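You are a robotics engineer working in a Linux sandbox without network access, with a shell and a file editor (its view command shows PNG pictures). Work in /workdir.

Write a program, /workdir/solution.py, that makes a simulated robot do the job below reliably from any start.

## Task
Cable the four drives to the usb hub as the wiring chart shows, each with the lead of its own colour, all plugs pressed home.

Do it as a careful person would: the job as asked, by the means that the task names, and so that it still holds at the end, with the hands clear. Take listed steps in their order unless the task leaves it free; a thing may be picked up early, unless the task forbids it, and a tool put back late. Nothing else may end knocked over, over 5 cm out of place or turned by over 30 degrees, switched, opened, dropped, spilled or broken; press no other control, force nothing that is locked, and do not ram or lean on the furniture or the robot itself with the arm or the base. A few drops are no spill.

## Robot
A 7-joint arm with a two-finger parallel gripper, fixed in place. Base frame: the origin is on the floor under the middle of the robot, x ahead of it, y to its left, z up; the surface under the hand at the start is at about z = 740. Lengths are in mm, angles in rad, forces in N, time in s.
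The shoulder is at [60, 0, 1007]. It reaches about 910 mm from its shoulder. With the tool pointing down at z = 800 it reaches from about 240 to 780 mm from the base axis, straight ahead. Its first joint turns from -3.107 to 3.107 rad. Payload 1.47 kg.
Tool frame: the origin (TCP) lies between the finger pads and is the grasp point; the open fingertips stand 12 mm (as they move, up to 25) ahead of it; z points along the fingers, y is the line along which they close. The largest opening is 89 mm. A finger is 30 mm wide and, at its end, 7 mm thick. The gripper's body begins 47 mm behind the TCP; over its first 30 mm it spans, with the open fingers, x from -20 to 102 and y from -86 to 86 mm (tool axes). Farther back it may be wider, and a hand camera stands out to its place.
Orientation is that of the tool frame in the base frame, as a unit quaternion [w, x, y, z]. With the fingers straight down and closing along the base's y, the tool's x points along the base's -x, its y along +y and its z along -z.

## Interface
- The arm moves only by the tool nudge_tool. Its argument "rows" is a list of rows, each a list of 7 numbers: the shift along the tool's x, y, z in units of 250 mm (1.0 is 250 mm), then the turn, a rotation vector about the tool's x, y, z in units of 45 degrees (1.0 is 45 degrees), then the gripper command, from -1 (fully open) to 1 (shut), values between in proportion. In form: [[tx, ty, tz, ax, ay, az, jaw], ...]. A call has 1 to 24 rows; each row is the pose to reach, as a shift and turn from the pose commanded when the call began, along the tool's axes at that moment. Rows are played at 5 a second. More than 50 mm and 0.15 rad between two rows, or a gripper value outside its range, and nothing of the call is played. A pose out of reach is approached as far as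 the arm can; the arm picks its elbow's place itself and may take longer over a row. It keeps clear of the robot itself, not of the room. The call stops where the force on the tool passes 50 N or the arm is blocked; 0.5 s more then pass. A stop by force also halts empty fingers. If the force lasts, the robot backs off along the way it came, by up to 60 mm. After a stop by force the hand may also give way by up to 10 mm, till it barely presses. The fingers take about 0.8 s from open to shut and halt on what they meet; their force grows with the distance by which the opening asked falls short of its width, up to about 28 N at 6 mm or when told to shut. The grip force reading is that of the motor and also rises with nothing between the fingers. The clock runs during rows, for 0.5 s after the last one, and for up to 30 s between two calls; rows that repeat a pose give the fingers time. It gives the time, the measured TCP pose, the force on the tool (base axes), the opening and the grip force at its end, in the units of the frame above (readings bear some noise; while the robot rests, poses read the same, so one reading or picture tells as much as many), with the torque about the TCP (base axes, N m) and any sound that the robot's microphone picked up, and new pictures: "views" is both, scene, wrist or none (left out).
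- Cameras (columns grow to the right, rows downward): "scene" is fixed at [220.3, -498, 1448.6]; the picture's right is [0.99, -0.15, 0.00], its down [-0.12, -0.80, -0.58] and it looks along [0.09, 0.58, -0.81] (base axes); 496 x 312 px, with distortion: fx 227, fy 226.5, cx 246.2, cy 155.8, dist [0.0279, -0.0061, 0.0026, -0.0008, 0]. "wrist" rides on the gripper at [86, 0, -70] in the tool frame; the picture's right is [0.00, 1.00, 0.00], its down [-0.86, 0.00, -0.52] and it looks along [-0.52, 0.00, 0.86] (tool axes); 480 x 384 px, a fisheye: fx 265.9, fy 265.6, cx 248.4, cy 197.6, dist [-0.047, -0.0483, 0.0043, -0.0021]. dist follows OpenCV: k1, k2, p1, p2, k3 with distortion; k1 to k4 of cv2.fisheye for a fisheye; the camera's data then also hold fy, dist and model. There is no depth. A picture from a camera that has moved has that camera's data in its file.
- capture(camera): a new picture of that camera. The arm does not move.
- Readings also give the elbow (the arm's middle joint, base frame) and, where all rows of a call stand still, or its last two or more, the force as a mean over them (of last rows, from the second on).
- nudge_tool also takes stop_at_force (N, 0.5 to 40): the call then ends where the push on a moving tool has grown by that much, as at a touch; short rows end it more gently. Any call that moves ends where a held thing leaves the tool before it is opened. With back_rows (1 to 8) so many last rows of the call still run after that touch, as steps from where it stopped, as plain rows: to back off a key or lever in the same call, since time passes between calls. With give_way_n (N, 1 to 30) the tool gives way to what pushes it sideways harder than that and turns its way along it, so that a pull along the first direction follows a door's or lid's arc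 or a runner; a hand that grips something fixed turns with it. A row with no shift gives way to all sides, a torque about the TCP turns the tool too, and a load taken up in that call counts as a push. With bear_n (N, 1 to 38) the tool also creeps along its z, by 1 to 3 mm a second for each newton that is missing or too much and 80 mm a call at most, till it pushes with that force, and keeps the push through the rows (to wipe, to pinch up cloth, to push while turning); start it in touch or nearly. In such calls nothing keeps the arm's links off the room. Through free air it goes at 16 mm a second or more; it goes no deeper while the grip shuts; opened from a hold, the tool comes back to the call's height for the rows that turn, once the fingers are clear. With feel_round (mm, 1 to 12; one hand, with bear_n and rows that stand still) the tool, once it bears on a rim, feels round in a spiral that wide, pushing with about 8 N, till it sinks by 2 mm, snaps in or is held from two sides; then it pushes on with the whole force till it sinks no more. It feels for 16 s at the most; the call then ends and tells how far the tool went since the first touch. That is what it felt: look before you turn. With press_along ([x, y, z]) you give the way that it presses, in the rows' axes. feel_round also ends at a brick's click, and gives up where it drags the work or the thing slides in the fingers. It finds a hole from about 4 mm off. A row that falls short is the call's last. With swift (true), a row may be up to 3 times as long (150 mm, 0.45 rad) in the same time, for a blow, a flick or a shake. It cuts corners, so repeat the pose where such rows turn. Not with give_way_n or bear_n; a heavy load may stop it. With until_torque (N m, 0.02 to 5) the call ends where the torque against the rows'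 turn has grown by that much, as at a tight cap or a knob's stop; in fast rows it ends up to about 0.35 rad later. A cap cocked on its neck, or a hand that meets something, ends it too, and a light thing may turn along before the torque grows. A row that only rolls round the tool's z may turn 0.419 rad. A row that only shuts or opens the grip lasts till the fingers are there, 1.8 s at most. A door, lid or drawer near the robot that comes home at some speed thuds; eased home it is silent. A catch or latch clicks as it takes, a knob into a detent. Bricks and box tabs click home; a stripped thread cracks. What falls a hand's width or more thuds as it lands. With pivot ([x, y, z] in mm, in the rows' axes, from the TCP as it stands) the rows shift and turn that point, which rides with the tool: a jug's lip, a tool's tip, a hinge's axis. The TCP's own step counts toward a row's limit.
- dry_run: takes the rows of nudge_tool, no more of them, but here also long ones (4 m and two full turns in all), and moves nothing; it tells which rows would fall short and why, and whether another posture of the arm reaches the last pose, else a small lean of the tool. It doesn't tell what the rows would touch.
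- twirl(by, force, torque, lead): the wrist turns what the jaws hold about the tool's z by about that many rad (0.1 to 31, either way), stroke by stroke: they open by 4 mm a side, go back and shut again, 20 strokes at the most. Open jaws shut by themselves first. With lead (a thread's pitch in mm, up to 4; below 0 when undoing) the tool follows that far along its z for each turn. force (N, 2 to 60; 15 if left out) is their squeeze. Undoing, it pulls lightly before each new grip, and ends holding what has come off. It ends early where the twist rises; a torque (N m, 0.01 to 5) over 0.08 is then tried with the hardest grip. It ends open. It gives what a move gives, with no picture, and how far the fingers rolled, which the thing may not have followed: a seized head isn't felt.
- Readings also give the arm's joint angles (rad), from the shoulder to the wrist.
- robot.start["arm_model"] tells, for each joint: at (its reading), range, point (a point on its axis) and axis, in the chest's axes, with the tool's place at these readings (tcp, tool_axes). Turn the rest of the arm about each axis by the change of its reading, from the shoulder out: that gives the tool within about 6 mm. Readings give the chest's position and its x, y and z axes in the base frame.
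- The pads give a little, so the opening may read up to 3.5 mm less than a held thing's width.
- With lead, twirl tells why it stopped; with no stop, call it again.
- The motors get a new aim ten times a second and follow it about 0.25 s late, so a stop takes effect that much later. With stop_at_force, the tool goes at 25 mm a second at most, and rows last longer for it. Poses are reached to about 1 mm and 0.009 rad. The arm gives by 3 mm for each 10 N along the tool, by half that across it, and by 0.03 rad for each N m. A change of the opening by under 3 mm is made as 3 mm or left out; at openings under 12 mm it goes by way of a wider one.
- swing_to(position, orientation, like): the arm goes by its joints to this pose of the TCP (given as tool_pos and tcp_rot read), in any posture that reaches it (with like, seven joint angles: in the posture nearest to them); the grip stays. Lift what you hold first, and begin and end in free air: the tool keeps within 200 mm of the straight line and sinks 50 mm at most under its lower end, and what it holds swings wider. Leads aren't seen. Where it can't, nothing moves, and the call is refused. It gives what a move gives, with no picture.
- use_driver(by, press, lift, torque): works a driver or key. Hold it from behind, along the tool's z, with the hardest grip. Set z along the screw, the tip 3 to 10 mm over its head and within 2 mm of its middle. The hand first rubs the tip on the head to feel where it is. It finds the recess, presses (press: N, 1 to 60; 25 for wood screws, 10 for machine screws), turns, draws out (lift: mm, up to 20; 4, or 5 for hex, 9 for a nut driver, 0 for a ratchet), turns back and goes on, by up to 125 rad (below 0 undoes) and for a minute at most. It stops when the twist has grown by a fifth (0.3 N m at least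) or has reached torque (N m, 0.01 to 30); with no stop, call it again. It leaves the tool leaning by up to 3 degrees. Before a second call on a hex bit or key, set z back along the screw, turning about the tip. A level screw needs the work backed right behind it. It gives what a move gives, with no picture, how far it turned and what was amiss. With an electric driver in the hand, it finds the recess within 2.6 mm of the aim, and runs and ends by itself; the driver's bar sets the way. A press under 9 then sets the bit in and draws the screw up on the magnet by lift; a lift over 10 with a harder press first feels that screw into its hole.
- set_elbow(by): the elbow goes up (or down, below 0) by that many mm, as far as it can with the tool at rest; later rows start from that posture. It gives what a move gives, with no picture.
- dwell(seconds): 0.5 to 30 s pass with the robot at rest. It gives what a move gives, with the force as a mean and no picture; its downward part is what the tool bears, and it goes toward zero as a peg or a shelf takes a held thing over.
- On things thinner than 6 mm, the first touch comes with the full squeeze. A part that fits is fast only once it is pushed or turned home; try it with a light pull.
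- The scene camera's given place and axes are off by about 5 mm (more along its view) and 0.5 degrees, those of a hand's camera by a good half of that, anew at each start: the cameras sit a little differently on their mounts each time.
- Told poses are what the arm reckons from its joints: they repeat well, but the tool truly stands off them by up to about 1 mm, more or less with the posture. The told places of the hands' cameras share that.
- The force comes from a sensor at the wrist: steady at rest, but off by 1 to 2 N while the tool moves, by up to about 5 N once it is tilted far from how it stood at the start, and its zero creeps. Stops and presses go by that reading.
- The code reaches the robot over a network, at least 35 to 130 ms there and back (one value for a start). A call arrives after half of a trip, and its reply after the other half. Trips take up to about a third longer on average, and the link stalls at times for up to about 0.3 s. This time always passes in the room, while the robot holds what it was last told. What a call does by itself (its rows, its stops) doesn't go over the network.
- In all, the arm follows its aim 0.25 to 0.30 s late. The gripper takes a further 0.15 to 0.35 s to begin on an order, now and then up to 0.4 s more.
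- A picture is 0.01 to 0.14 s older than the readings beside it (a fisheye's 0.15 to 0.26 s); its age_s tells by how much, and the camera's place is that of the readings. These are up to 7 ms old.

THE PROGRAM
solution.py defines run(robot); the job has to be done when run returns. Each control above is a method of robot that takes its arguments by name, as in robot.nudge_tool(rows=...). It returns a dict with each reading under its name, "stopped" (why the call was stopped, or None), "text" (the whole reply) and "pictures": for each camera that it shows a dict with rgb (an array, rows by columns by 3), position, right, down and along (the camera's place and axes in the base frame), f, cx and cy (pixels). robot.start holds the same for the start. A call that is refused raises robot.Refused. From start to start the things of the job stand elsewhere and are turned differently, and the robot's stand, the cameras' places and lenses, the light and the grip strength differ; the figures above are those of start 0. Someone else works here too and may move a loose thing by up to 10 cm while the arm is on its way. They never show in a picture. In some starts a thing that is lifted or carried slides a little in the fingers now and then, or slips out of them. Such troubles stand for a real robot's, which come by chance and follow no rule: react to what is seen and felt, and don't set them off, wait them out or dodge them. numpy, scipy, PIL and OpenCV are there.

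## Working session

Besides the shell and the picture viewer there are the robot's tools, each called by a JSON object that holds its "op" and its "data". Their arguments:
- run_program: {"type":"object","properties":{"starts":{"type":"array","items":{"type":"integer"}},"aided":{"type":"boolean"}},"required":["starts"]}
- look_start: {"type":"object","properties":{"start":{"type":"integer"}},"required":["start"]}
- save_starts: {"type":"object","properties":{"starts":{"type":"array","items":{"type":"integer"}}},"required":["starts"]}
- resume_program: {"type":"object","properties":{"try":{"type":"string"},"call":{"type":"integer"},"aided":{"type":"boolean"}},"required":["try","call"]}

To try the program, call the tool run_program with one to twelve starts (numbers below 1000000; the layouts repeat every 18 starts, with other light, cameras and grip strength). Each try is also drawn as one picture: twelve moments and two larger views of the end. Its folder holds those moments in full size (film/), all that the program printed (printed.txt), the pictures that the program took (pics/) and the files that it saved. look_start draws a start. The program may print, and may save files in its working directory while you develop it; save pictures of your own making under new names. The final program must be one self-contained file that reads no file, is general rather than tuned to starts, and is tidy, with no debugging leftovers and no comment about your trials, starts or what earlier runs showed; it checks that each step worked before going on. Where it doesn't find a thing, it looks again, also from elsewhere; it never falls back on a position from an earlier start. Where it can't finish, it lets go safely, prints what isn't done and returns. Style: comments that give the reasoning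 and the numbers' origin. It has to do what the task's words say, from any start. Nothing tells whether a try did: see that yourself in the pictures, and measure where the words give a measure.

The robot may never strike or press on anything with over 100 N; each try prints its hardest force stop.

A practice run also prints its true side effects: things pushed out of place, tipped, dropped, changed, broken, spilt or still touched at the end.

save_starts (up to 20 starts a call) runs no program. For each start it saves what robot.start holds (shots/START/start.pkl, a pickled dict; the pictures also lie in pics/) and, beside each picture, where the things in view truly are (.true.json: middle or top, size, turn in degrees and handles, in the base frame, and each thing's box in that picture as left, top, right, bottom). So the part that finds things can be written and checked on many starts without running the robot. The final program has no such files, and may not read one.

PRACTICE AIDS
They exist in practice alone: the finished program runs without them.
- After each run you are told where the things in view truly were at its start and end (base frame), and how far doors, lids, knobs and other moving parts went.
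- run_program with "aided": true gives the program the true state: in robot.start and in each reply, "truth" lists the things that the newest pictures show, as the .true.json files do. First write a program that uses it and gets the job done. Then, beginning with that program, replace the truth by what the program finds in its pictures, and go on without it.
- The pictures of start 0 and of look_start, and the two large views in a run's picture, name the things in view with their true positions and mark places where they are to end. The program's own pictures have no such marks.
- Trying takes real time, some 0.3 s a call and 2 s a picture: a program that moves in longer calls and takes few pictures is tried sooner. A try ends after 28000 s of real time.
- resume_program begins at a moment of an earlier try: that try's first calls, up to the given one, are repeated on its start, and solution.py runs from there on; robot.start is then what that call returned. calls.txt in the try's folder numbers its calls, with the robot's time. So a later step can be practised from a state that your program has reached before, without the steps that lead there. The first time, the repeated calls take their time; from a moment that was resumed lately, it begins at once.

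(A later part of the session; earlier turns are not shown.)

```bash
mkdir -p /workdir/dev && cd /workdir/dev && cat > base0.py <<'E'
import numpy as np, cv2, pickle
from scipy.spatial.transform import Rotation as Rot
np.set_printoptions(precision=2, suppress=True, linewidth=200)
Z=np.array([0,0,1.])
def unit(v): v=np.asarray(v,float); return v/np.linalg.norm(v)
def rot(ax,a): return Rot.from_rotvec(unit(ax)*a).as_matrix()
def frame(z,x):
    z=unit(z); x=unit(np.asarray(x,float)-z*np.dot(x,z)); return np.column_stack([x,np.cross(z,x),z])
class Arm:
    def __init__(s,robot,jaw=-1):
        s.robot=robot; s.jaw=jaw; s.take(robot.start); s.log=[]
    def take(s,r):
        s.r=r; s.p=np.array(r['tool_pos']); q=r['tcp_rot']; s.R=Rot.from_quat([*q[1:],q[0]]).as_matrix()
        s.q=np.array(r['joint angles']); s.F=np.array(r['force']); s.gap=r['finger_gap']
        if r['stopped']: print('STOP',r['stopped'])
        return r
    def rows(s,p,R,step=40,turn=.13,n=None):
        d=s.R.T@(np.asarray(p)-s.p); w=Rot.from_matrix(s.R.T@R).as_rotvec()
        n=n or int(max(1,np.ceil(np.linalg.norm(d)/step),np.ceil(np.linalg.norm(w)/turn)))
        return [[*(d*k/n/250),*(w*k/n/(np.pi/4)),s.jaw] for k in range(1,n+1)]
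    def go(s,p,R=None,step=40,turn=.13,**kw):
        R=s.R if R is None else R
        for _ in range(5):
            rows=s.rows(p,R,step,turn)
            r=s.take(s.robot.nudge_tool(rows=[[float(v) for v in x] for x in rows[:24]],**kw))
            if len(rows)<=24 or r['stopped']: break
        return r
    def grip(s,mm,n=1):
        s.jaw=float(np.clip(1-2*mm/89,-1,1))
        return s.take(s.robot.nudge_tool(rows=[[0,0,0,0,0,0,s.jaw]]*n))
    def swing(s,p,R,like=None):
        q=Rot.from_matrix(R).as_quat()
        kw={} if like is None else dict(like=[float(v) for v in like])
        return s.take(s.robot.swing_to(position=[float(v) for v in p],orientation=[float(v) for v in (q[3],*q[:3])],**kw))
    def shot(s,name,cam='wrist'):
        r=s.robot.capture(camera=cam); s.log.append((name,r)); pickle.dump(s.log,open('log.pkl','wb')); return r
    def say(s,t=''):
        print(t,'t',s.r['clock'],'p',s.p,'F',s.F,'T',s.r['ft_torque'],'gap',s.gap,s.r['gripper_force'],'q',s.q)
CAM=np.array([86,0,-70.]); CAM_DIR=unit([-.517,0,.856])
E
cat > e1.py <<'E'
def run(robot):
    a=Arm(robot)
    print(robot.start.get('truth'))
    hub=np.array([375,60,788.]); bank=np.array([510,65,830.])
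    def look(pt,dist,xdir,tilt,name):
        xd=unit([*xdir,0]); R=frame(-Z*np.cos(tilt)+xd*np.sin(tilt),xd)
        p=np.array(pt)-R@CAM_DIR*dist-R@CAM
        a.go(p+[0,0,60],R); a.go(p,R); a.say(name); r=a.shot(name); return r
    r=look(hub,140,(-1,0),.54,'hub'); print(r['text'], r.keys())
    look(bank-[20,0,0],140,(-1,0),.54,'bank')
    a.go([400,0,950])
    look([284,-46,745],135,(-1,0),.54,'rednear')
    look([270,-46,745],110,(-1,0),-.2,'rednear_front')
    a.shot('sc','scene')
    a.go([400,0,950])
    for g in (60,40,25,16,0):
        a.grip(g,2); a.say(g); a.shot('g%d'%g)
    a.grip(89)
    a.go([500,-60,1000],frame(-Z,[0,-1,0]))
    a.say(); a.shot('side'); a.shot('sc','scene')
    a.go([560,-60,1000],frame(-Z,[1,-0.1,0]))
    a.say(); a.shot('back')
E
cat base0.py e1.py > ../solution.py
```

```text
(no output)
```

{"op": "run_program", "data": {"starts": [4], "aided": true}}

```text
start 4: the program ran to its end; ended at 27 s after 31 calls; force stops 1, the hardest at 85 N; side effects: none; picture: runs/002_start4/film.png
truly, at the start (base frame, mm): red usb lead middle [438.0, -68.0, 743.0]; red usb plug middle [284.0, -46.0, 744.0], turned -94.0 degrees; red usb plug middle [594.0, -66.0, 744.0], turned -94.0 degrees; yellow usb lead middle [452.0, 276.0, 743.0]; yellow usb plug middle [302.0, 235.0, 744.0], turned -79.0 degrees; yellow usb plug middle [607.0, 292.0, 744.0], turned -79.0 degrees; green usb lead middle [430.0, 204.0, 743.0]; green usb plug middle [275.0, 198.0, 744.0], turned -92.0 degrees; green usb plug middle [585.0, 185.0, 744.0], turned -92.0 degrees; blue usb lead middle [510.0, -156.0, 743.0]; blue usb plug middle [357.0, -129.0, 744.0], turned -95.0 degrees; blue usb plug middle [665.0, -157.0, 744.0], turned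 -95.0 degrees; usb hub middle [375.0, 60.0, 764.0], turned -94.0 degrees; drive bank middle [510.0, 65.0, 785.0], turned -88.0 degrees
truly, at the end (base frame, mm): red usb lead middle [438.0, -68.0, 743.0]; red usb plug middle [284.0, -46.0, 744.0], turned -94.0 degrees; red usb plug middle [594.0, -66.0, 744.0], turned -94.0 degrees; yellow usb lead middle [452.0, 276.0, 743.0]; yellow usb plug middle [302.0, 235.0, 744.0], turned -79.0 degrees; yellow usb plug middle [607.0, 292.0, 744.0], turned -79.0 degrees; green usb lead middle [430.0, 204.0, 743.0]; green usb plug middle [275.0, 198.0, 744.0], turned -92.0 degrees; green usb plug middle [585.0, 185.0, 744.0], turned -92.0 degrees; blue usb lead middle [510.0, -156.0, 743.0]; blue usb plug middle [357.0, -129.0, 744.0], turned -95.0 degrees; blue usb plug middle [665.0, -157.0, 744.0], turned -95.0 degrees; drive bank middle [510.0, 65.0, 785.0], turned -88.0 degrees; usb hub middle [375.0, 60.0, 764.0], turned -94.0 degrees; power pack middle [520.0, -250.0, 753.0], turned 4.0 degrees; wiring chart middle [757.0, 97.0, 873.0], turned -89.0 degrees
truly, parts that move: brown card box left front ear turns from 90 (shut) to 0 (open) degrees: -0 at the start, -0 to -0 on the way, -0 at the end
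size': [16.0, 9.0, 44.0], 'yaw': -92.0, 'tilt': 90, 'foot_top_z': [740.0, 749.0]}, {'name': 'blue usb lead', 'centre': [510.0, -156.0, 743.0], 'corners': [[644.0, -155.0, 744.0], [644.0, -155.0, 744.0], [378.0, -131.0, 744.0], [378.0, -131.0, 744.0]], 'top_z': 745.0}, {'name': 'blue usb plug', 'centre': [357.0, -129.0, 744.0], 'size': [16.0, 9.0, 44.0], 'yaw': -95.0, 'tilt': 90, 'foot_top_z': [740.0, 749.0]}, {'name': 'blue usb plug', 'centre': [665.0, -157.0, 744.0], 'size': [16.0, 9.0, 44.0], 'yaw': -95.0, 'tilt': 90, 'foot_top_z': [740.0, 749.0]}, {'name': 'usb hub', 'centre': [375.0, 60.0, 764.0], 'size': [176.0, 90.0, 48.0], 'yaw': -94.0, 'tilt': 0, 'foot_top_z': [740.0, 788.0]}, {'name': 'drive bank', 'centre': [510.0, 65.0, 785.0], 'size': [176.0, 124.0, 90.0], 'yaw': -88.0, 'tilt': 0, 'foot_top_z': [740.0, 830.0]}]
hub t 2.8 p [411.9  60.6 823.9] F [0.3 0.4 0.3] T [-0.04, 0.02, 0.02] gap 88.7 0.1 q [ 2.15 -0.69 -1.91  2.11 -0.48  1.4  -2.57]
taken dict_keys(['stopped', 'text', 'taken', 'truth', 'pictures'])
bank t 5.2 p [527.1  64.2 865.7] F [ 0.2 -0.2  0.2] T [0.02, 0.0, -0.01] gap 88.7 0.0 q [ 2.5  -0.87 -2.07  1.53 -0.52  1.69 -2.62]
STOP stopped in row 2: the force on the tool passed its limit at 85 N (the readings are from after the stop); the commanded pose is now the measured one
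rednear t 9.6 p [321.3 -43.5 804.1] F [-0.2 -0.8  2.8] T [0.14, -0.02, -0.02] gap 89.1 0.5 q [ 1.57 -0.62 -1.68  2.44 -0.59  1.33 -2.75]
rednear_front t 12.4 p [294.2 -46.1 774.3] F [-0.1  0.   0.2] T [0.02, -0.01, 0.0] gap 88.7 0.1 q [ 0.56 -0.86 -1.33  3.09 -1.43  0.7  -2.54]
60 t 16.1 p [399.    0.7 950.2] F [-0.1  0.   0. ] T [0.01, -0.02, 0.0] gap 60.0 0.0 q [ 0.96 -0.89 -0.83  2.63 -0.76  1.11 -2.52]
40 t 17.5 p [399.    0.7 950.2] F [-0.1  0.   0. ] T [0.01, -0.02, 0.0] gap 40.1 0.1 q [ 0.96 -0.89 -0.83  2.63 -0.76  1.11 -2.52]
25 t 18.9 p [399.    0.7 950.2] F [-0.1  0.1 -0.1] T [0.0, -0.02, 0.0] gap 24.9 0.1 q [ 0.96 -0.89 -0.83  2.63 -0.76  1.11 -2.52]
16 t 20.2 p [399.    0.7 950.2] F [-0.2  0.   0. ] T [0.0, -0.03, 0.0] gap 16.0 0.0 q [ 0.96 -0.89 -0.83  2.63 -0.76  1.11 -2.52]
0 t 21.6 p [399.    0.7 950.2] F [-0.1  0.   0. ] T [0.0, -0.02, 0.0] gap 0.0 22.8 q [ 0.96 -0.89 -0.83  2.63 -0.76  1.11 -2.52]
 t 25.9 p [456.9 -33.9 979.1] F [-0.1 -0.1 -0.3] T [0.02, -0.01, 0.0] gap 88.7 0.1 q [ 2.18 -2.02 -0.59  2.18 -1.52  2.53 -3.06]
 t 26.8 p [455.9 -33.7 979.3] F [0.  0.  0.1] T [0.0, -0.01, 0.0] gap 88.7 0.1 q [ 2.18 -2.02 -0.59  2.18 -1.52  2.52 -3.06]
```

```bash
cd /workdir && ls runs/002_start4 runs/002_start4/* | head -70; head -c 900 runs/002_start4/calls.txt; cat > dev/mos.py <<'E'
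import sys,pickle,cv2,numpy as np
run=sys.argv[1]; names=sys.argv[2].split(','); sc=float(sys.argv[3]) if len(sys.argv)>3 else 1; cols=int(sys.argv[4]) if len(sys.argv)>4 else 2
crop=[int(v) for v in sys.argv[5].split(',')] if len(sys.argv)>5 else None
log=pickle.load(open(f'{run}/log.pkl','rb')); ims=[]
for n,r in log:
    if n in names or names==['all']:
        for c,p in r['pictures'].items():
            im=np.ascontiguousarray(p['rgb'][:,:,::-1])
            if crop: im=im[crop[1]:crop[3],crop[0]:crop[2]]
            im=cv2.resize(im,None,fx=sc,fy=sc,interpolation=cv2.INTER_CUBIC); cv2.putText(im,str(n),(5,20),0,0.6,(0,0,255),2); ims.append(im)
h=max(i.shape[0] for i in ims); w=max(i.shape[1] for i in ims)
out=np.zeros((h*((len(ims)+cols-1)//cols),w*cols,3),np.uint8)
for k,i in enumerate(ims): out[k//cols*h:k//cols*h+i.shape[0],k%cols*w:k%cols*w+i.shape[1]]=i
cv2.imwrite('/workdir/v/m.png',out)
E
python3 dev/mos.py runs/002_start4 hub,bank,rednear,rednear_front 1.7
```

```text
runs/002_start4/calls.txt
runs/002_start4/film.png
runs/002_start4/log.pkl
runs/002_start4/printed.txt
runs/002_start4/solution.py

runs/002_start4:
calls.txt
film
film.png
log.pkl
pics
printed.txt
solution.py

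runs/002_start4/film:
00_0s.png
01_5s.png
02_5s.png
03_11s.png
04_13s.png
05_13s.png
06_18s.png
07_18s.png
08_23s.png
09_26s.png
10_26s.png
11_27s.png

runs/002_start4/pics:
000_scene.json
000_scene.png
000_wrist.json
000_wrist.png
003_wrist.json
003_wrist.png
007_wrist.json
007_wrist.png
011_wrist.json
011_wrist.png
015_wrist.json
015_wrist.png
016_scene.json
016_scene.png
019_wrist.json
019_wrist.png
021_wrist.json
021_wrist.png
024_wrist.json
024_wrist.png
026_wrist.json
026_wrist.png
028_wrist.json
028_wrist.png
032_wrist.json
032_wrist.png
033_scene.json
033_scene.png
035_wrist.json
035_wrist.png
1 1.8 s nudge_tool
2 2.8 s nudge_tool
3 2.8 s capture
4 4.2 s nudge_tool
5 5.2 s nudge_tool
6 5.2 s capture
7 7.0 s nudge_tool
8 8.5 s nudge_tool
9 9.6 s nudge_tool
10 9.7 s capture
11 11.4 s nudge_tool
12 12.4 s nudge_tool
13 12.5 s capture
14 12.5 s capture
15 14.5 s nudge_tool
16 16.1 s nudge_tool
17 16.1 s capture
18 17.5 s nudge_tool
19 17.6 s capture
20 18.9 s nudge_tool
21 19.0 s capture
22 20.2 s nudge_tool
23 20.2 s capture
24 21.6 s nudge_tool
25 21.7 s capture
26 23.5 s nudge_tool
27 25.9 s nudge_tool
28 25.9 s capture
29 26.0 s capture
30 26.8 s nudge_tool
31 26.8 s capture
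```

View /workdir/v/m.png

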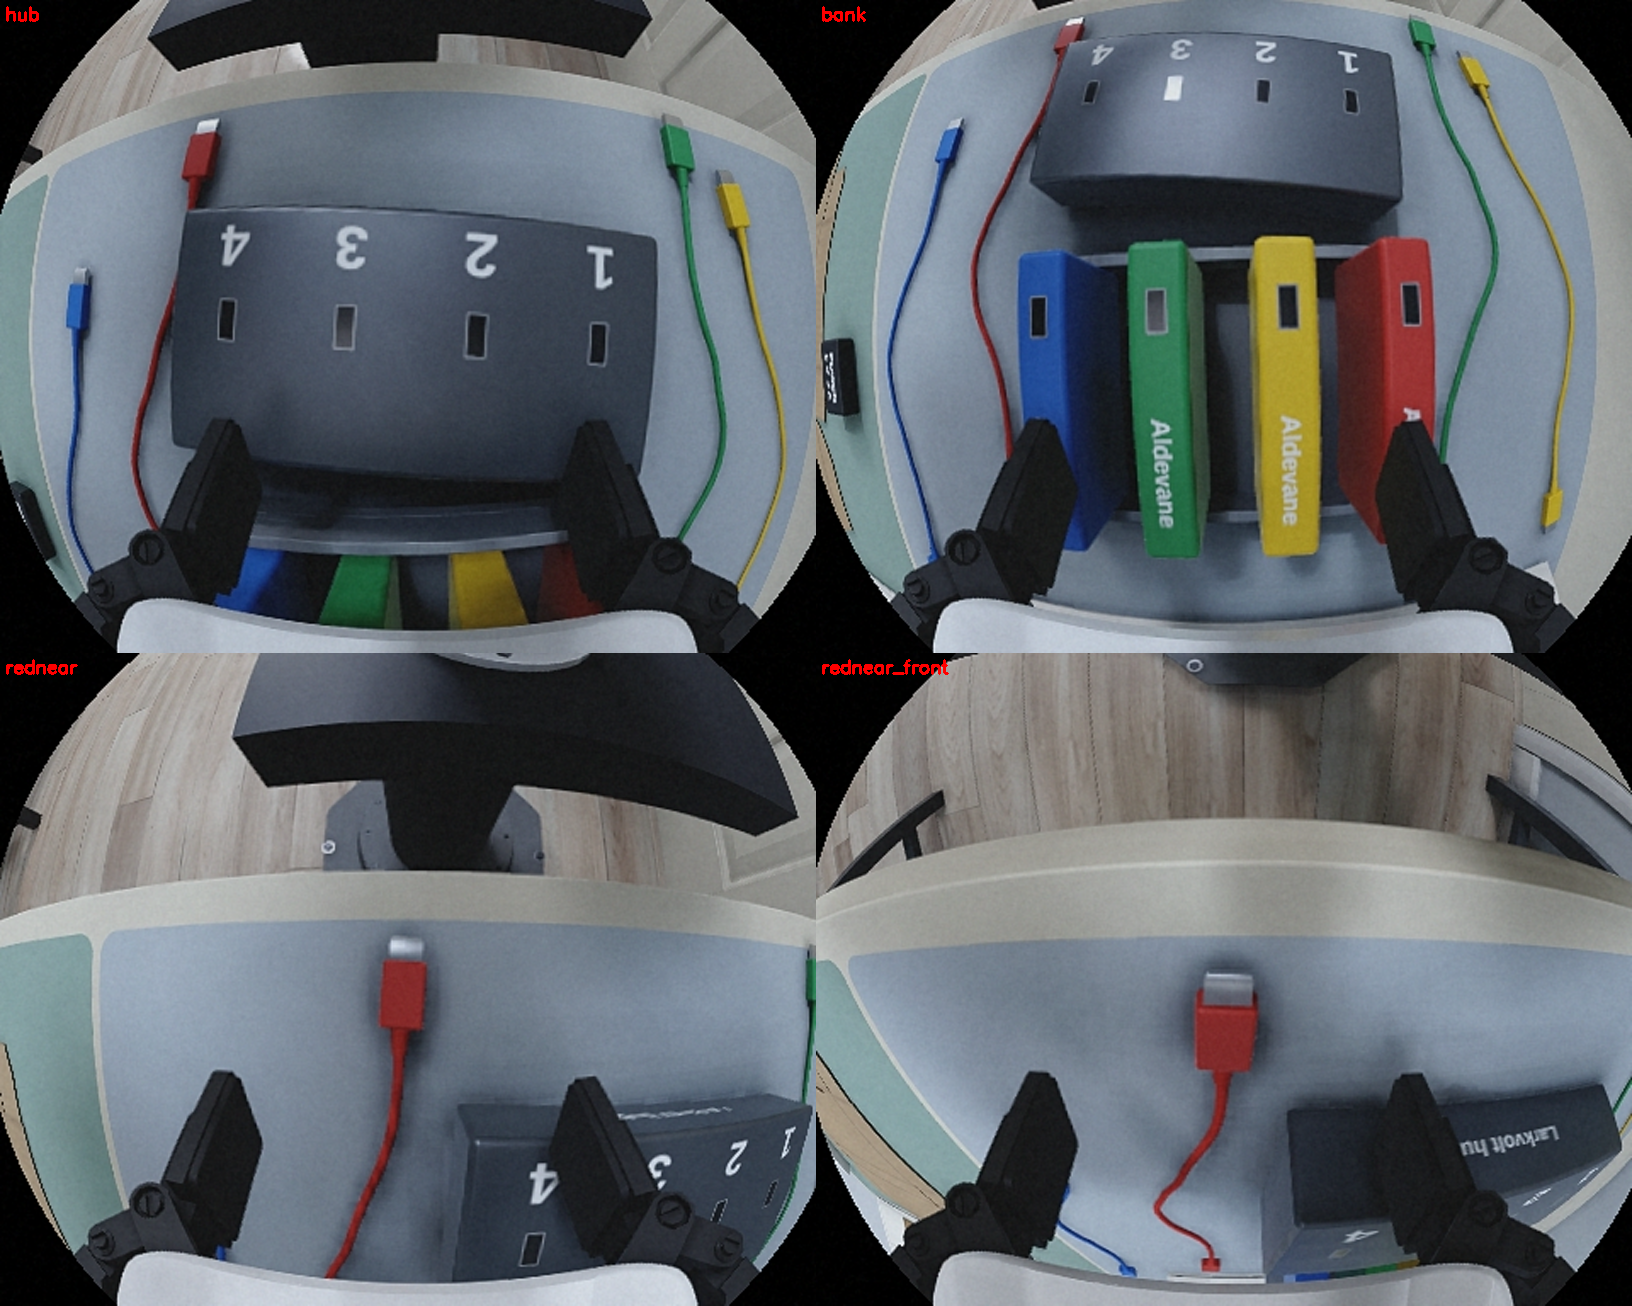

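```bash
cd /workdir && python3 dev/mos.py runs/002_start4 g40,g25,g16,g0 3 2 130,190,370,384; head -c 1500 runs/002_start4/printed.txt
```

```text
[{'name': 'red usb lead', 'centre': [438.0, -68.0, 743.0], 'corners': [[573.0, -65.0, 744.0], [573.0, -65.0, 744.0], [305.0, -47.0, 744.0], [305.0, -47.0, 744.0]], 'top_z': 745.0}, {'name': 'red usb plug', 'centre': [284.0, -46.0, 744.0], 'size': [16.0, 9.0, 44.0], 'yaw': -94.0, 'tilt': 90, 'foot_top_z': [740.0, 749.0]}, {'name': 'red usb plug', 'centre': [594.0, -66.0, 744.0], 'size': [16.0, 9.0, 44.0], 'yaw': -94.0, 'tilt': 90, 'foot_top_z': [740.0, 749.0]}, {'name': 'yellow usb lead', 'centre': [452.0, 276.0, 743.0], 'corners': [[323.0, 239.0, 744.0], [586.0, 288.0, 744.0], [586.0, 288.0, 744.0], [323.0, 239.0, 744.0]], 'top_z': 745.0}, {'name': 'yellow usb plug', 'centre': [302.0, 235.0, 744.0], 'size': [16.0, 9.0, 44.0], 'yaw': -79.0, 'tilt': 90, 'foot_top_z': [740.0, 749.0]}, {'name': 'yellow usb plug', 'centre': [607.0, 292.0, 744.0], 'size': [16.0, 9.0, 44.0], 'yaw': -79.0, 'tilt': 90, 'foot_top_z': [740.0, 749.0]}, {'name': 'green usb lead', 'centre': [430.0, 204.0, 743.0], 'corners': [[564.0, 186.0, 744.0], [564.0, 186.0, 744.0], [296.0, 197.0, 744.0], [296.0, 197.0, 744.0]], 'top_z': 745.0}, {'name': 'green usb plug', 'centre': [275.0, 198.0, 744.0], 'size': [16.0, 9.0, 44.0], 'yaw': -92.0, 'tilt': 90, 'foot_top_z': [740.0, 749.0]}, {'name': 'green usb plug', 'centre': [585.0, 185.0, 744.0], 'size': [16.0, 9.0, 44.0], 'yaw': -92.0, 'tilt': 90, 'foot_top_z': [740.0, 749.0]}, {'name': 'blue usb lead', 'centre': [510.0, -156.0, 743.0], 'corners': [[644.0, -155.0, 744.
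```

View /workdir/v/m.png

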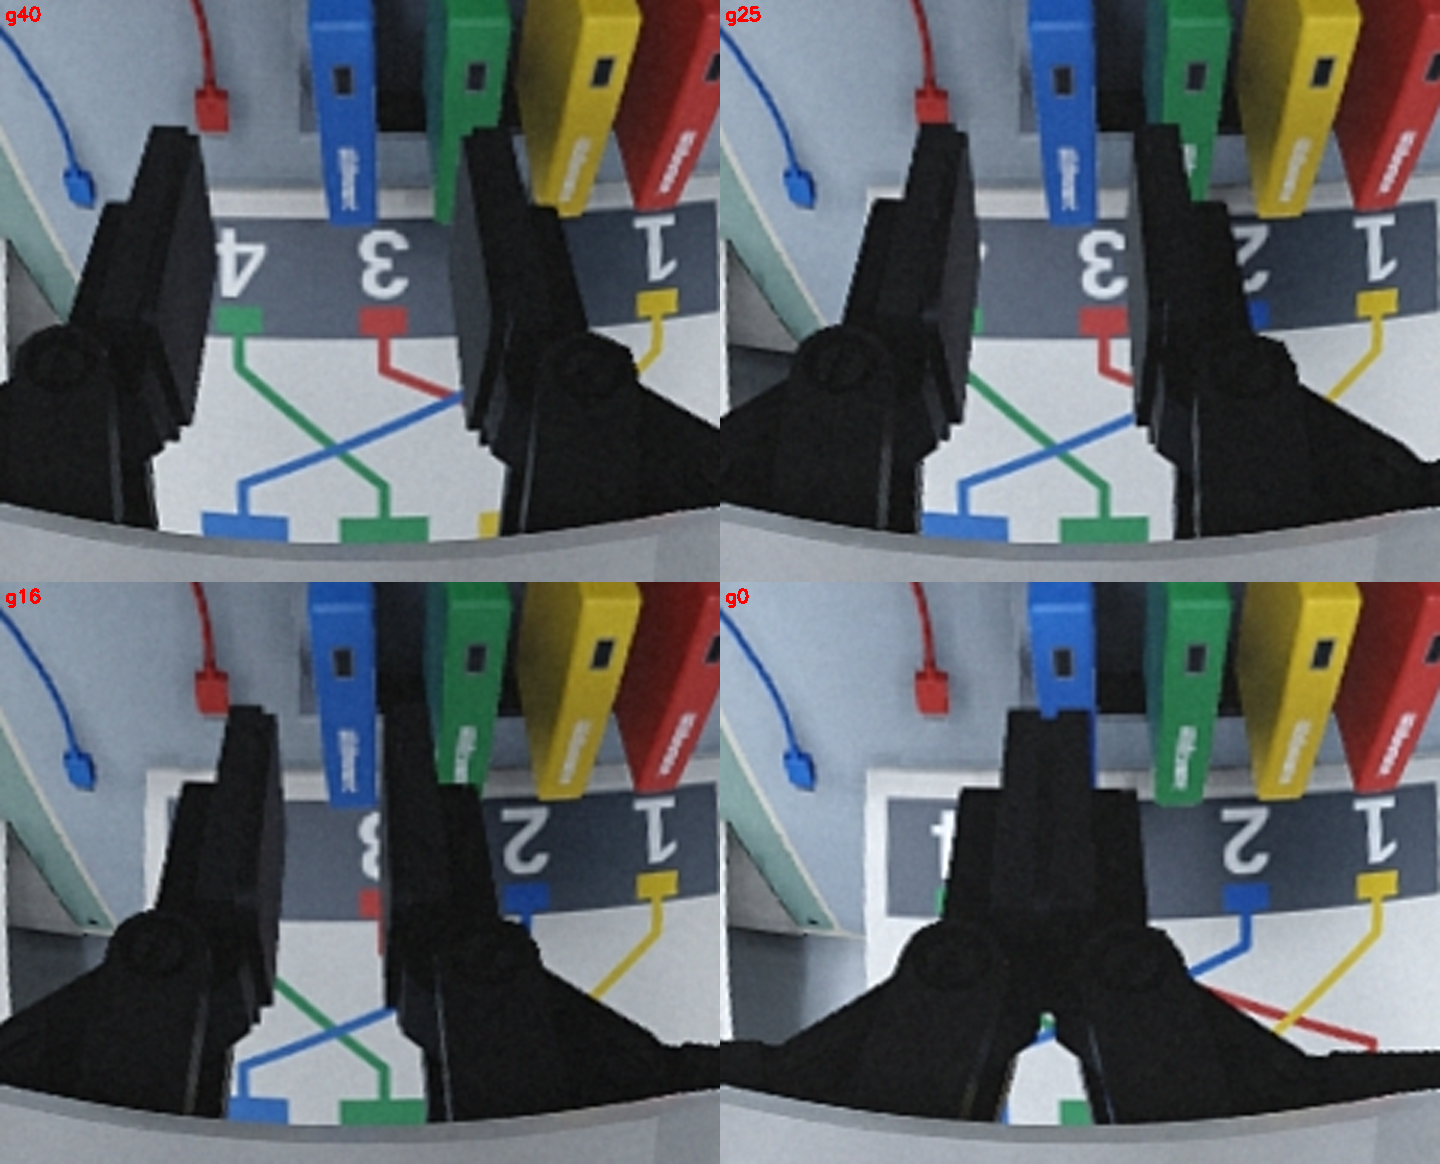

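View /workdir/runs/002_start4/film.png

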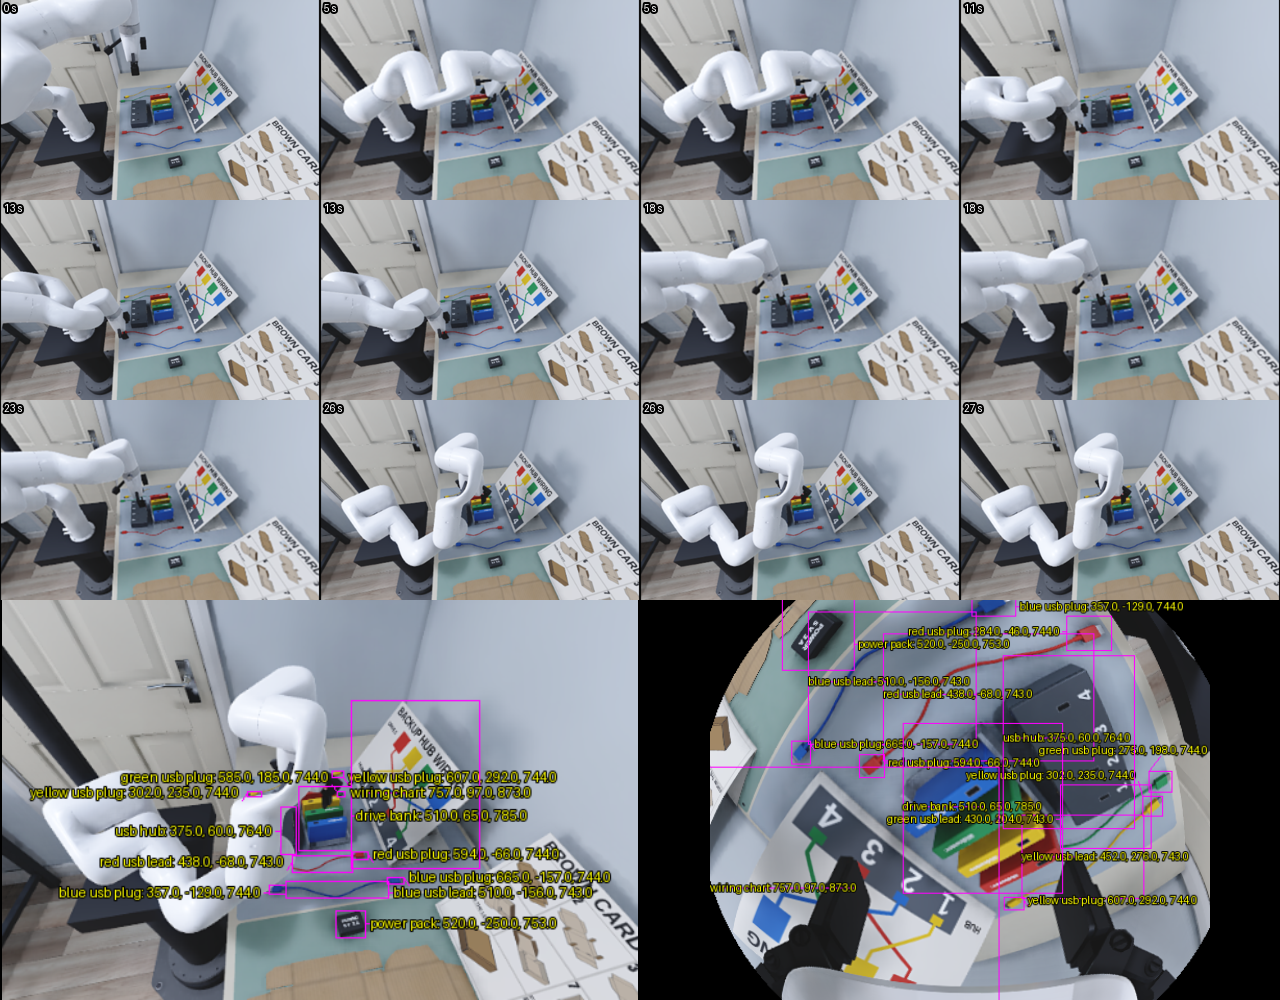

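```bash
cd /workdir/dev && cat >> base0.py <<'E'
class View:
    def __init__(s,pic):
        s.rgb=np.asarray(pic['rgb']); s.p=np.array(pic['position'],float)
        s.R=np.column_stack([pic['right'],pic['down'],pic['along']]).astype(float)
        s.f=np.array([pic['f'],pic.get('fy',pic['f'])]); s.c=np.array([pic['cx'],pic['cy']]); s.k=np.array(pic['dist'],float); s.fish=pic['model']=='fisheye'
    def project(s,P):
        X=(np.asarray(P,float)-s.p)@s.R; k=s.k
        r=np.hypot(X[...,0],X[...,1])+1e-9
        if s.fish:
            t=np.arctan2(r,X[...,2]); t2=t*t
            d=t*(1+t2*(k[0]+t2*(k[1]+t2*(k[2]+t2*k[3]))))
            return X[...,:2]*(d/r)[...,None]*s.f+s.c
        x,y=X[...,0]/X[...,2],X[...,1]/X[...,2]; r2=x*x+y*y; g=1+r2*(k[0]+r2*(k[1]+r2*k[4]))
        return np.stack([x*g+2*k[2]*x*y+k[3]*(r2+2*x*x),y*g+k[2]*(r2+2*y*y)+2*k[3]*x*y],-1)*s.f+s.c
    def rays(s,uv):
        m=(np.asarray(uv,float)-s.c)/s.f; d=np.linalg.norm(m,axis=-1)+1e-9; k=s.k
        ts=np.linspace(0,1.25,2000); t2=ts*ts
        t=np.interp(d,ts*(1+t2*(k[0]+t2*(k[1]+t2*(k[2]+t2*k[3])))),ts)
        return np.concatenate([m*(np.sin(t)/d)[...,None],np.cos(t)[...,None]],-1)@s.R.T
    def on_plane(s,uv,z):
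        r=s.rays(uv); return s.p+r*((z-s.p[2])/r[...,2])[...,None]
    def ortho(s,o,ex,ey,w,h,res):
        u,v=np.meshgrid((np.arange(int(w/res))+.5)*res-w/2,(np.arange(int(h/res))+.5)*res-h/2)
        uv=s.project(np.asarray(o)+u[...,None]*np.asarray(ex)+v[...,None]*np.asarray(ey)).astype(np.float32)
        return cv2.remap(s.rgb,uv[...,0],uv[...,1],cv2.INTER_CUBIC)
class Kin:
    def __init__(s,start):
        m=start['arm_model']; s.at=np.array(m['at']); s.lim=np.array(m['range']); c=np.array(start['chest position'])
        s.pt=np.array(m['point'])+c; s.ax=np.array([unit(a) for a in m['axis']]); s.tcp=np.array(m['tcp'])+c; s.R0=np.array(m['tool_axes']).T
    def fk(s,q):
        Rs=Rot.from_rotvec(s.ax*(q-s.at)[:,None]).as_matrix(); R=np.eye(3); t=np.zeros(3); P=[];A=[]
        for i in range(7):
            P.append(R@s.pt[i]+t); A.append(R@s.ax[i]); t=t+R@(s.pt[i]-Rs[i]@s.pt[i]); R=R@Rs[i]
        return R@s.tcp+t,R@s.R0,np.array(P),np.array(A)
    def ik(s,p,R,q,it=60):
        q=np.array(q,float)
        for i in range(it):
            x,Rx,P,A=s.fk(q); e=np.r_[(p-x)/300,Rot.from_matrix(R@Rx.T).as_rotvec()]
            J=np.vstack([np.cross(A,x-P).T/300,A.T]); Ji=J.T@np.linalg.inv(J@J.T+2e-3*np.eye(6))
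            n=np.zeros(7); n[2]=-.3*q[2]*(i<it-15)
            dq=Ji@e+n-Ji@(J@n); q=np.clip(q+dq*min(1,.4/(np.abs(dq).max()+1e-9)),s.lim[:,0]+.05,s.lim[:,1]-.05)
        return q,np.linalg.norm(e)*300
    def best(s,p,R):
        az=np.arctan2(p[1],p[0]-60); y=np.arctan2(-R[0,1],R[1,1])+np.pi
        y=np.arctan2(R[0,1],-R[1,1])
        return s.ik(p,R,[az,0,0,1.7,0,1.4,np.clip((az-y+np.pi)%(2*np.pi)-np.pi,-2.9,2.9)])
def tilted(head,th):
    d=np.array([np.cos(head),np.sin(head),0]); return frame(-Z*np.cos(th)+d*np.sin(th),d*np.cos(th)+Z*np.sin(th))
E
cat > t1.py <<'E'
from base0 import *
log=dict(pickle.load(open('../runs/002_start4/log.pkl','rb')))
v=View(log['hub']['pictures']['wrist'])
print(v.on_plane(np.array([[227,320],[344,327],[477,335],[598,344]])/1.7-.2,788))
a=v.ortho([375,60,788],[0,-1,0],[-1,0,0],200,110,.15)
v=View(log['bank']['pictures']['wrist'])
print(v.on_plane((np.array([[1038,316],[1156,311],[1288,306],[1411,304]])-[816,0])/1.7-.2,830))
print(v.on_plane((np.array([[1090,92],[1173,88],[1262,91],[1351,101]])-[816,0])/1.7-.2,788))
b=v.ortho([500,65,830],[0,-1,0],[-1,0,0],200,70,.15)
cv2.imwrite('../v/m.png',np.vstack([a,b])[:,:,::-1])
st=pickle.load(open('../shots/4/start.pkl','rb')); K=Kin(st)
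for q in ([2.15,-0.69,-1.91,2.11,-0.48,1.4,-2.57],[0,0,0,1.7,0,1.44,0]): print(K.fk(np.array(q))[:3])
for th in (0,30,45,60,70):
  print(th,K.best(np.array([594,-66,760]),tilted(0,np.radians(th))))
for t in log['side']['truth']:
    if 'usb' not in t['name']: print(t)
E
python3 t1.py
```

```text
[[369.73  -6.51 788.  ]
 [372.26  34.54 788.  ]
 [374.75  76.27 788.  ]
 [377.67 117.21 788.  ]]
[[482.83  -3.93 830.  ]
 [481.7   37.61 830.  ]
 [480.19  78.94 830.  ]
 [478.99 120.31 830.  ]]
[[371.34  -8.42 788.  ]
 [374.38  33.09 788.  ]
 [377.25  74.26 788.  ]
 [379.81 116.   788.  ]]
(array([409.79,  58.42, 822.62]), array([[-0.85, -0.  , -0.52],
       [ 0.  ,  1.  , -0.01],
       [ 0.52, -0.  , -0.85]]), array([[  60.3 ,    0.  , 1007.  ],
       [  60.3 ,    0.  , 1007.  ],
       [ 162.37, -156.02, 1232.95],
       [ 211.19, -140.21, 1221.91],
       [ 483.31,   18.59, 1066.88],
       [ 483.31,   18.59, 1066.88],
       [ 487.58,   59.2 ,  950.63]]))
(array([ 538.9 ,   -0.06, 1086.03]), array([[ 1., -0.,  0.],
       [-0., -1.,  0.],
       [ 0., -0., -1.]]), array([[  60.3 ,    0.  , 1007.  ],
       [  60.3 ,    0.  , 1007.  ],
       [  60.33,   -0.03, 1299.94],
       [ 112.83,    0.  , 1300.01],
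       [ 462.45,   -0.04, 1332.66],
       [ 462.45,   -0.04, 1332.66],
       [ 538.63,   -0.07, 1235.83]]))
0 (array([-0.12,  0.53,  0.  ,  1.96,  0.  ,  0.65, -0.12]), np.float64(4.2364095860468906e-13))
30 (array([-0.32,  0.48,  0.13,  2.38, -0.2 , -0.24, -0.01]), np.float64(6.988162532259811e-13))
45 (array([-0.22,  0.61,  0.  ,  2.46, -0.23, -0.72,  0.02]), np.float64(4.351745149728238e-13))
60 (array([-0.22,  0.83, -0.  ,  2.43, -0.21, -1.16, -0.03]), np.float64(3.5581889346262826e-13))
70 (array([-0.22,  0.99, -0.01,  2.35, -0.21, -1.41, -0.04]), np.float64(5.879689994834639e-13))
{'name': 'drive bank', 'centre': [510.0, 65.0, 785.0], 'size': [176.0, 124.0, 90.0], 'yaw': -88.0, 'tilt': 0, 'foot_top_z': [740.0, 830.0]}
{'name': 'power pack', 'centre': [520.0, -250.0, 753.0], 'size': [60.0, 42.0, 26.0], 'yaw': 4.0, 'tilt': 0, 'foot_top_z': [740.0, 766.0]}
{'name': 'wiring chart', 'centre': [757.0, 97.0, 873.0], 'size': [420.0, 193.0, 265.0], 'yaw': -89.0, 'tilt': 0, 'foot_top_z': [740.0, 1005.0]}
```

View /workdir/v/m.png

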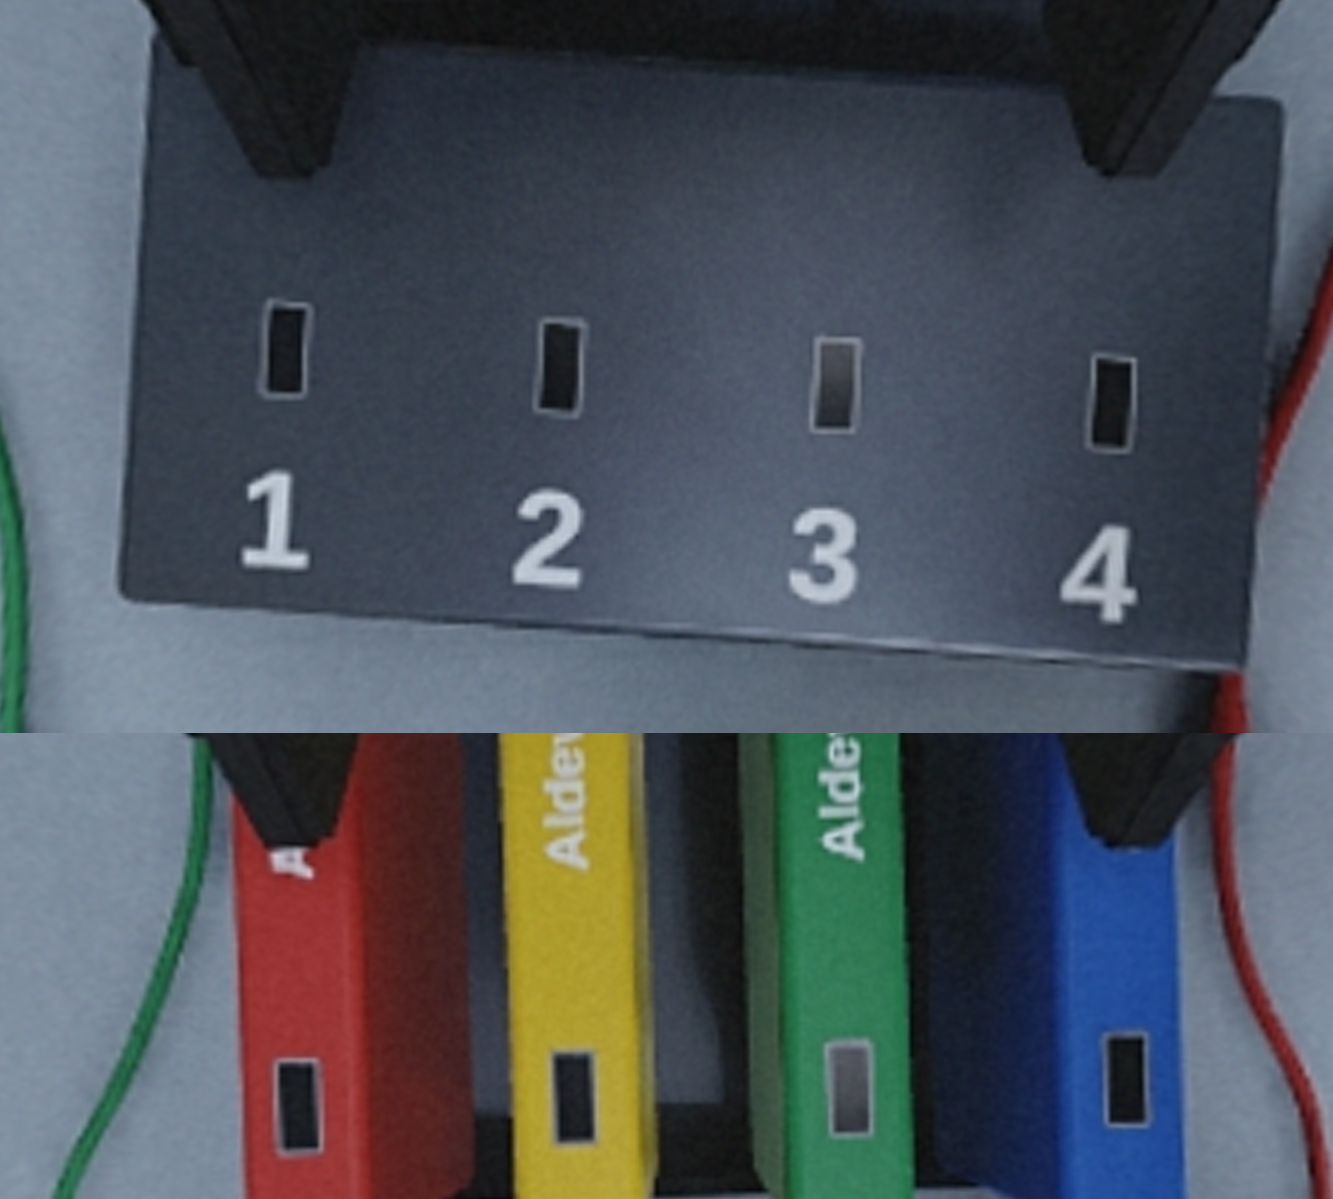

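```bash
cd /workdir/dev && cat > e2.py <<'E'
def run(robot):
    a=Arm(robot); K=Kin(robot.start)
    def sw(p,R):
        q,e=K.best(np.array(p,float),R); print('like',q,e); a.swing(p,R,q); a.say('sw')
    sw([420,60,1000],tilted(0,0))
    a.shot('top')
    for i,(h,t) in enumerate([(0,.2),(1.5,.0),(1.5,.6),(-1.5,.6),(-1.5,0)]):
        R=tilted(h,t); p=np.array([430,60,810])-R@CAM_DIR*200-R@CAM
        a.go(p,R); a.say('cal'); a.shot('cal%d'%i)
    a.go([520,390,950],tilted(0,0)); a.grip(16)
    for th in (-20,0,15,30,45,60,70):
        R=tilted(.3,np.radians(th))
        a.go([540,390,800],R); a.go([540,390,772],R,step=10)
        r=a.go([540,390,745],R,step=1.2,stop_at_force=3); a.say(th)
        if th==0: print(r['text'])
        a.take(robot.dwell(seconds=.5)); a.say(th)
        a.go(a.p+[0,0,30])
    a.shot('sc','scene')
E
cat base0.py e2.py > ../solution.py
```

```text
(no output)
```

{"op": "run_program", "data": {"starts": [4], "aided": true}}

```text
start 4: the program ran to its end; ended at 69 s after 50 calls; force stops 0; side effects: none; picture: runs/003_start4/film.png
truly, at the start (base frame, mm): red usb lead middle [438.0, -68.0, 743.0]; red usb plug middle [284.0, -46.0, 744.0], turned -94.0 degrees; red usb plug middle [594.0, -66.0, 744.0], turned -94.0 degrees; yellow usb lead middle [452.0, 276.0, 743.0]; yellow usb plug middle [302.0, 235.0, 744.0], turned -79.0 degrees; yellow usb plug middle [607.0, 292.0, 744.0], turned -79.0 degrees; green usb lead middle [430.0, 204.0, 743.0]; green usb plug middle [275.0, 198.0, 744.0], turned -92.0 degrees; green usb plug middle [585.0, 185.0, 744.0], turned -92.0 degrees; blue usb lead middle [510.0, -156.0, 743.0]; blue usb plug middle [357.0, -129.0, 744.0], turned -95.0 degrees; blue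 usb plug middle [665.0, -157.0, 744.0], turned -95.0 degrees; usb hub middle [375.0, 60.0, 764.0], turned -94.0 degrees; drive bank middle [510.0, 65.0, 785.0], turned -88.0 degrees
truly, at the end (base frame, mm): red usb lead middle [438.0, -68.0, 743.0]; red usb plug middle [284.0, -46.0, 744.0], turned -94.0 degrees; red usb plug middle [594.0, -66.0, 744.0], turned -94.0 degrees; yellow usb lead middle [452.0, 276.0, 743.0]; yellow usb plug middle [302.0, 235.0, 744.0], turned -79.0 degrees; yellow usb plug middle [607.0, 292.0, 744.0], turned -79.0 degrees; green usb lead middle [430.0, 204.0, 743.0]; green usb plug middle [275.0, 198.0, 744.0], turned -92.0 degrees; green usb plug middle [585.0, 185.0, 744.0], turned -92.0 degrees; blue usb lead middle [510.0, -156.0, 743.0]; blue usb plug middle [357.0, -129.0, 744.0], turned -95.0 degrees; blue usb plug middle [665.0, -157.0, 744.0], turned -95.0 degrees; drive bank middle [510.0, 65.0, 785.0], turned -88.0 degrees; wiring chart middle [757.0, 97.0, 873.0], turned -89.0 degrees; usb hub middle [375.0, 60.0, 764.0], turned -94.0 degrees
the tool's z of: [3.142, -3.84]
chest position: [0.3, 0.0, 1007.0]
chest axes: [[1.0, 0.0, 0.0], [0.0, 1.0, 0.0], [0.0, 0.0, 1.0]]
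stopped in row 9: the force on the tool changed by as much as was asked; the commanded pose now lies on the row's line, as far along as the tool got
0 t 37.2 p [540.3 391.  764.8] F [-0.1 -0.1  0.2] T [0.01, -0.02, 0.0] gap 16.3 0.0 q [ 0.59  0.76  0.12  1.56 -0.1   0.84  0.44]
STOP stopped in row 6: the force on the tool changed by as much as was asked; the commanded pose now lies on the row's line, as far along as the tool got
15 t 43.2 p [540.5 390.8 767.7] F [0.2 0.  0.3] T [-0.01, 0.01, 0.0] gap 16.0 0.0 q [ 0.69  0.64  0.01  1.84 -0.25  0.44  0.61]
15 t 44.2 p [540.5 390.8 767.7] F [ 0.1 -0.1  0.2] T [0.01, 0.01, 0.01] gap 16.0 0.1 q [ 0.69  0.64  0.01  1.84 -0.25  0.44  0.61]
STOP stopped in row 5: the force on the tool changed by as much as was asked; the commanded pose now lies on the row's line, as far along as the tool got
30 t 48.7 p [540.2 390.6 768.9] F [-0.2  0.   0.3] T [0.01, -0.04, 0.0] gap 16.0 0.0 q [ 0.98  0.63 -0.34  2.02 -0.52  0.05  0.96]
30 t 49.8 p [540.2 390.6 768.9] F [-0.2  0.   0.1] T [0.0, -0.03, -0.01] gap 16.0 0.0 q [ 0.98  0.63 -0.34  2.02 -0.52  0.05  0.96]
STOP stopped in row 6: the force on the tool changed by as much as was asked; the commanded pose now lies on the row's line, as far along as the tool got
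45 t 54.7 p [539.8 389.9 768.2] F [-0.5  0.1  0.2] T [-0.01, -0.05, -0.02] gap 16.0 0.0 q [ 1.51  0.92 -0.91  2.14 -0.44 -0.37  1.25]
45 t 55.7 p [539.9 389.9 768.2] F [-0.4  0.2  0. ] T [-0.01, -0.05, -0.02] gap 16.0 0.0 q [ 1.51  0.92 -0.91  2.14 -0.44 -0.37  1.25]
STOP stopped in row 8: the force on the tool changed by as much as was asked; the commanded pose now lies on the row's line, as far along as the tool got
60 t 60.9 p [539.8 390.7 765.4] F [-0.2  0.1  0.4] T [0.01, -0.03, -0.01] gap 16.3 0.1 q [ 1.76  1.32 -1.07  2.19 -0.06 -0.59  1.34]
60 t 61.9 p [539.8 390.7 765.4] F [-0.3  0.1  0.1] T [0.0, -0.03, -0.02] gap 16.3 0.1 q [ 1.76  1.32 -1.07  2.19 -0.06 -0.59  1.34]
STOP stopped in row 8: the force on the tool changed by as much as was asked; the commanded pose now lies on the row's line, as far along as the tool got
70 t 67.2 p [539.9 390.2 763.9] F [-0.1  0.2  0.1] T [0.0, -0.01, -0.02] gap 16.0 0.1 q [ 1.86  1.57 -1.09  2.18  0.22 -0.63  1.38]
70 t 68.2 p [539.9 390.1 763.9] F [-0.1  0.  -0.2] T [0.01, -0.03, -0.01] gap 16.0 0.0 q [ 1.86  1.57 -1.09  2.19  0.22 -0.63  1.38]
```

```bash
cd /workdir && head -32 runs/003_start4/printed.txt | cut -c1-220; python3 dev/mos.py runs/003_start4 top,cal1,cal2,sc 1.3
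```

```text
like [ 0.17 -0.38  0.    2.32  0.    1.2   0.17] 2.913117958241755e-13
sw t 3.7 p [420.5  60.1 999.6] F [-0.1  0.1  0. ] T [0.0, -0.01, 0.0] gap 88.7 0.0 q [ 0.17 -0.37 -0.    2.31 -0.    1.2   0.17]
cal t 4.9 p [426.6  59.7 913.9] F [0.7 0.2 0. ] T [-0.02, 0.09, 0.0] gap 88.7 0.2 q [ 0.15 -0.4   0.02  2.65 -0.04  0.69  0.21]
cal t 8.0 p [431.4  77.6 910.6] F [0.  0.1 0. ] T [-0.02, 0.01, 0.0] gap 88.7 0.2 q [ 0.43 -0.24 -0.21  2.46 -0.06  0.91 -1.25]
cal t 9.6 p [426.9  17.4 903.7] F [ 0.2 -0.1  0.1] T [0.0, 0.02, 0.02] gap 88.7 0.1 q [ 0.43 -0.22 -0.68  2.49  0.54  1.01 -2.06]
cal t 16.5 p [427.5 102.5 902.3] F [-0.3  0.4 -0.2] T [-0.05, -0.04, 0.02] gap 88.7 0.0 q [ 0.41 -0.    0.15  2.28 -0.56  1.23  2.36]
cal t 18.1 p [431.4  43.2 912.1] F [ 0.1 -0.2  0.2] T [0.03, 0.01, -0.01] gap 88.7 0.1 q [ 0.29 -0.26 -0.17  2.47 -0.05  0.92  1.66]
STOP stopped in row 6: the force on the tool changed by as much as was asked; the commanded pose now lies on the row's line, as far along as the tool got
-20 t 28.8 p [539.8 389.6 768.2] F [-0.2 -0.2  0.8] T [0.0, -0.02, 0.0] gap 16.3 0.2 q [ 0.56  1.07  0.15  0.94 -0.02  1.46  0.36]
-20 t 29.8 p [539.8 389.7 768.3] F [-0.1  0.   0.3] T [-0.01, -0.01, 0.0] gap 16.3 0.1 q [ 0.56  1.07  0.15  0.94 -0.02  1.46  0.36]
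STOP stopped in row 9: the force on the tool changed by as much as was asked; the commanded pose now lies on the row's line, as far along as the tool got
0 t 36.1 p [540.2 390.9 764.8] F [-0.2 -0.3  0.5] T [0.01, -0.01, 0.0] gap 16.3 0.1 q [ 0.59  0.76  0.12  1.56 -0.1   0.84  0.44]
clock: 36.1
tool_pos: [540.2, 390.9, 764.8]
tcp_rot: [0.0, 0.988, 0.152, -0.001]
force: [-0.2, -0.3, 0.5]
ft_torque: [0.01, -0.01, 0.0]
finger_gap: 16.3
gripper_force: 0.1
joint angles: [0.59, 0.756, 0.115, 1.557, -0.105, 0.838, 0.44]
elbow: [255.0, 137.8, 1184.0]
joints allow a turn about the tool's z of: [3.142, -3.84]
chest position: [0.3, 0.0, 1007.0]
chest axes: [[1.0, 0.0, 0.0], [0.0, 1.0, 0.0], [0.0, 0.0, 1.0]]
stopped in row 9: the force on the tool changed by as much as was asked; the commanded pose now lies on the row's line, as far along as the tool got
0 t 37.2 p [540.3 391.  764.8] F [-0.1 -0.1  0.2] T [0.01, -0.02, 0.0] gap 16.3 0.0 q [ 0.59  0.76  0.12  1.56 -0.1   0.84  0.44]
STOP stopped in row 6: the force on the tool changed by as much as was asked; the commanded pose now lies on the row's line, as far along as the tool got
15 t 43.2 p [540.5 390.8 767.7] F [0.2 0.  0.3] T [-0.01, 0.01, 0.0] gap 16.0 0.0 q [ 0.69  0.64  0.01  1.84 -0.25  0.44  0.61]
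15 t 44.2 p [540.5 390.8 767.7] F [ 0.1 -0.1  0.2] T [0.01, 0.01, 0.01] gap 16.0 0.1 q [ 0.69  0.64  0.01  1.84 -0.25  0.44  0.61]
STOP stopped in row 5: the force on the tool changed by as much as was asked; the commanded pose now lies on the row's line, as far along as the tool got
30 t 48.7 p [540.2 390.6 768.9] F [-0.2  0.   0.3] T [0.01, -0.04, 0.0] gap 16.0 0.0 q [ 0.98  0.63 -0.34  2.02 -0.52  0.05  0.96]
30 t 49.8 p [540.2 390.6 768.9] F [-0.2  0.   0.1] T [0.0, -0.03, -0.01] gap 16.0 0.0 q [ 0.98  0.63 -0.34  2.02 -0.52  0.05  0.96]
```

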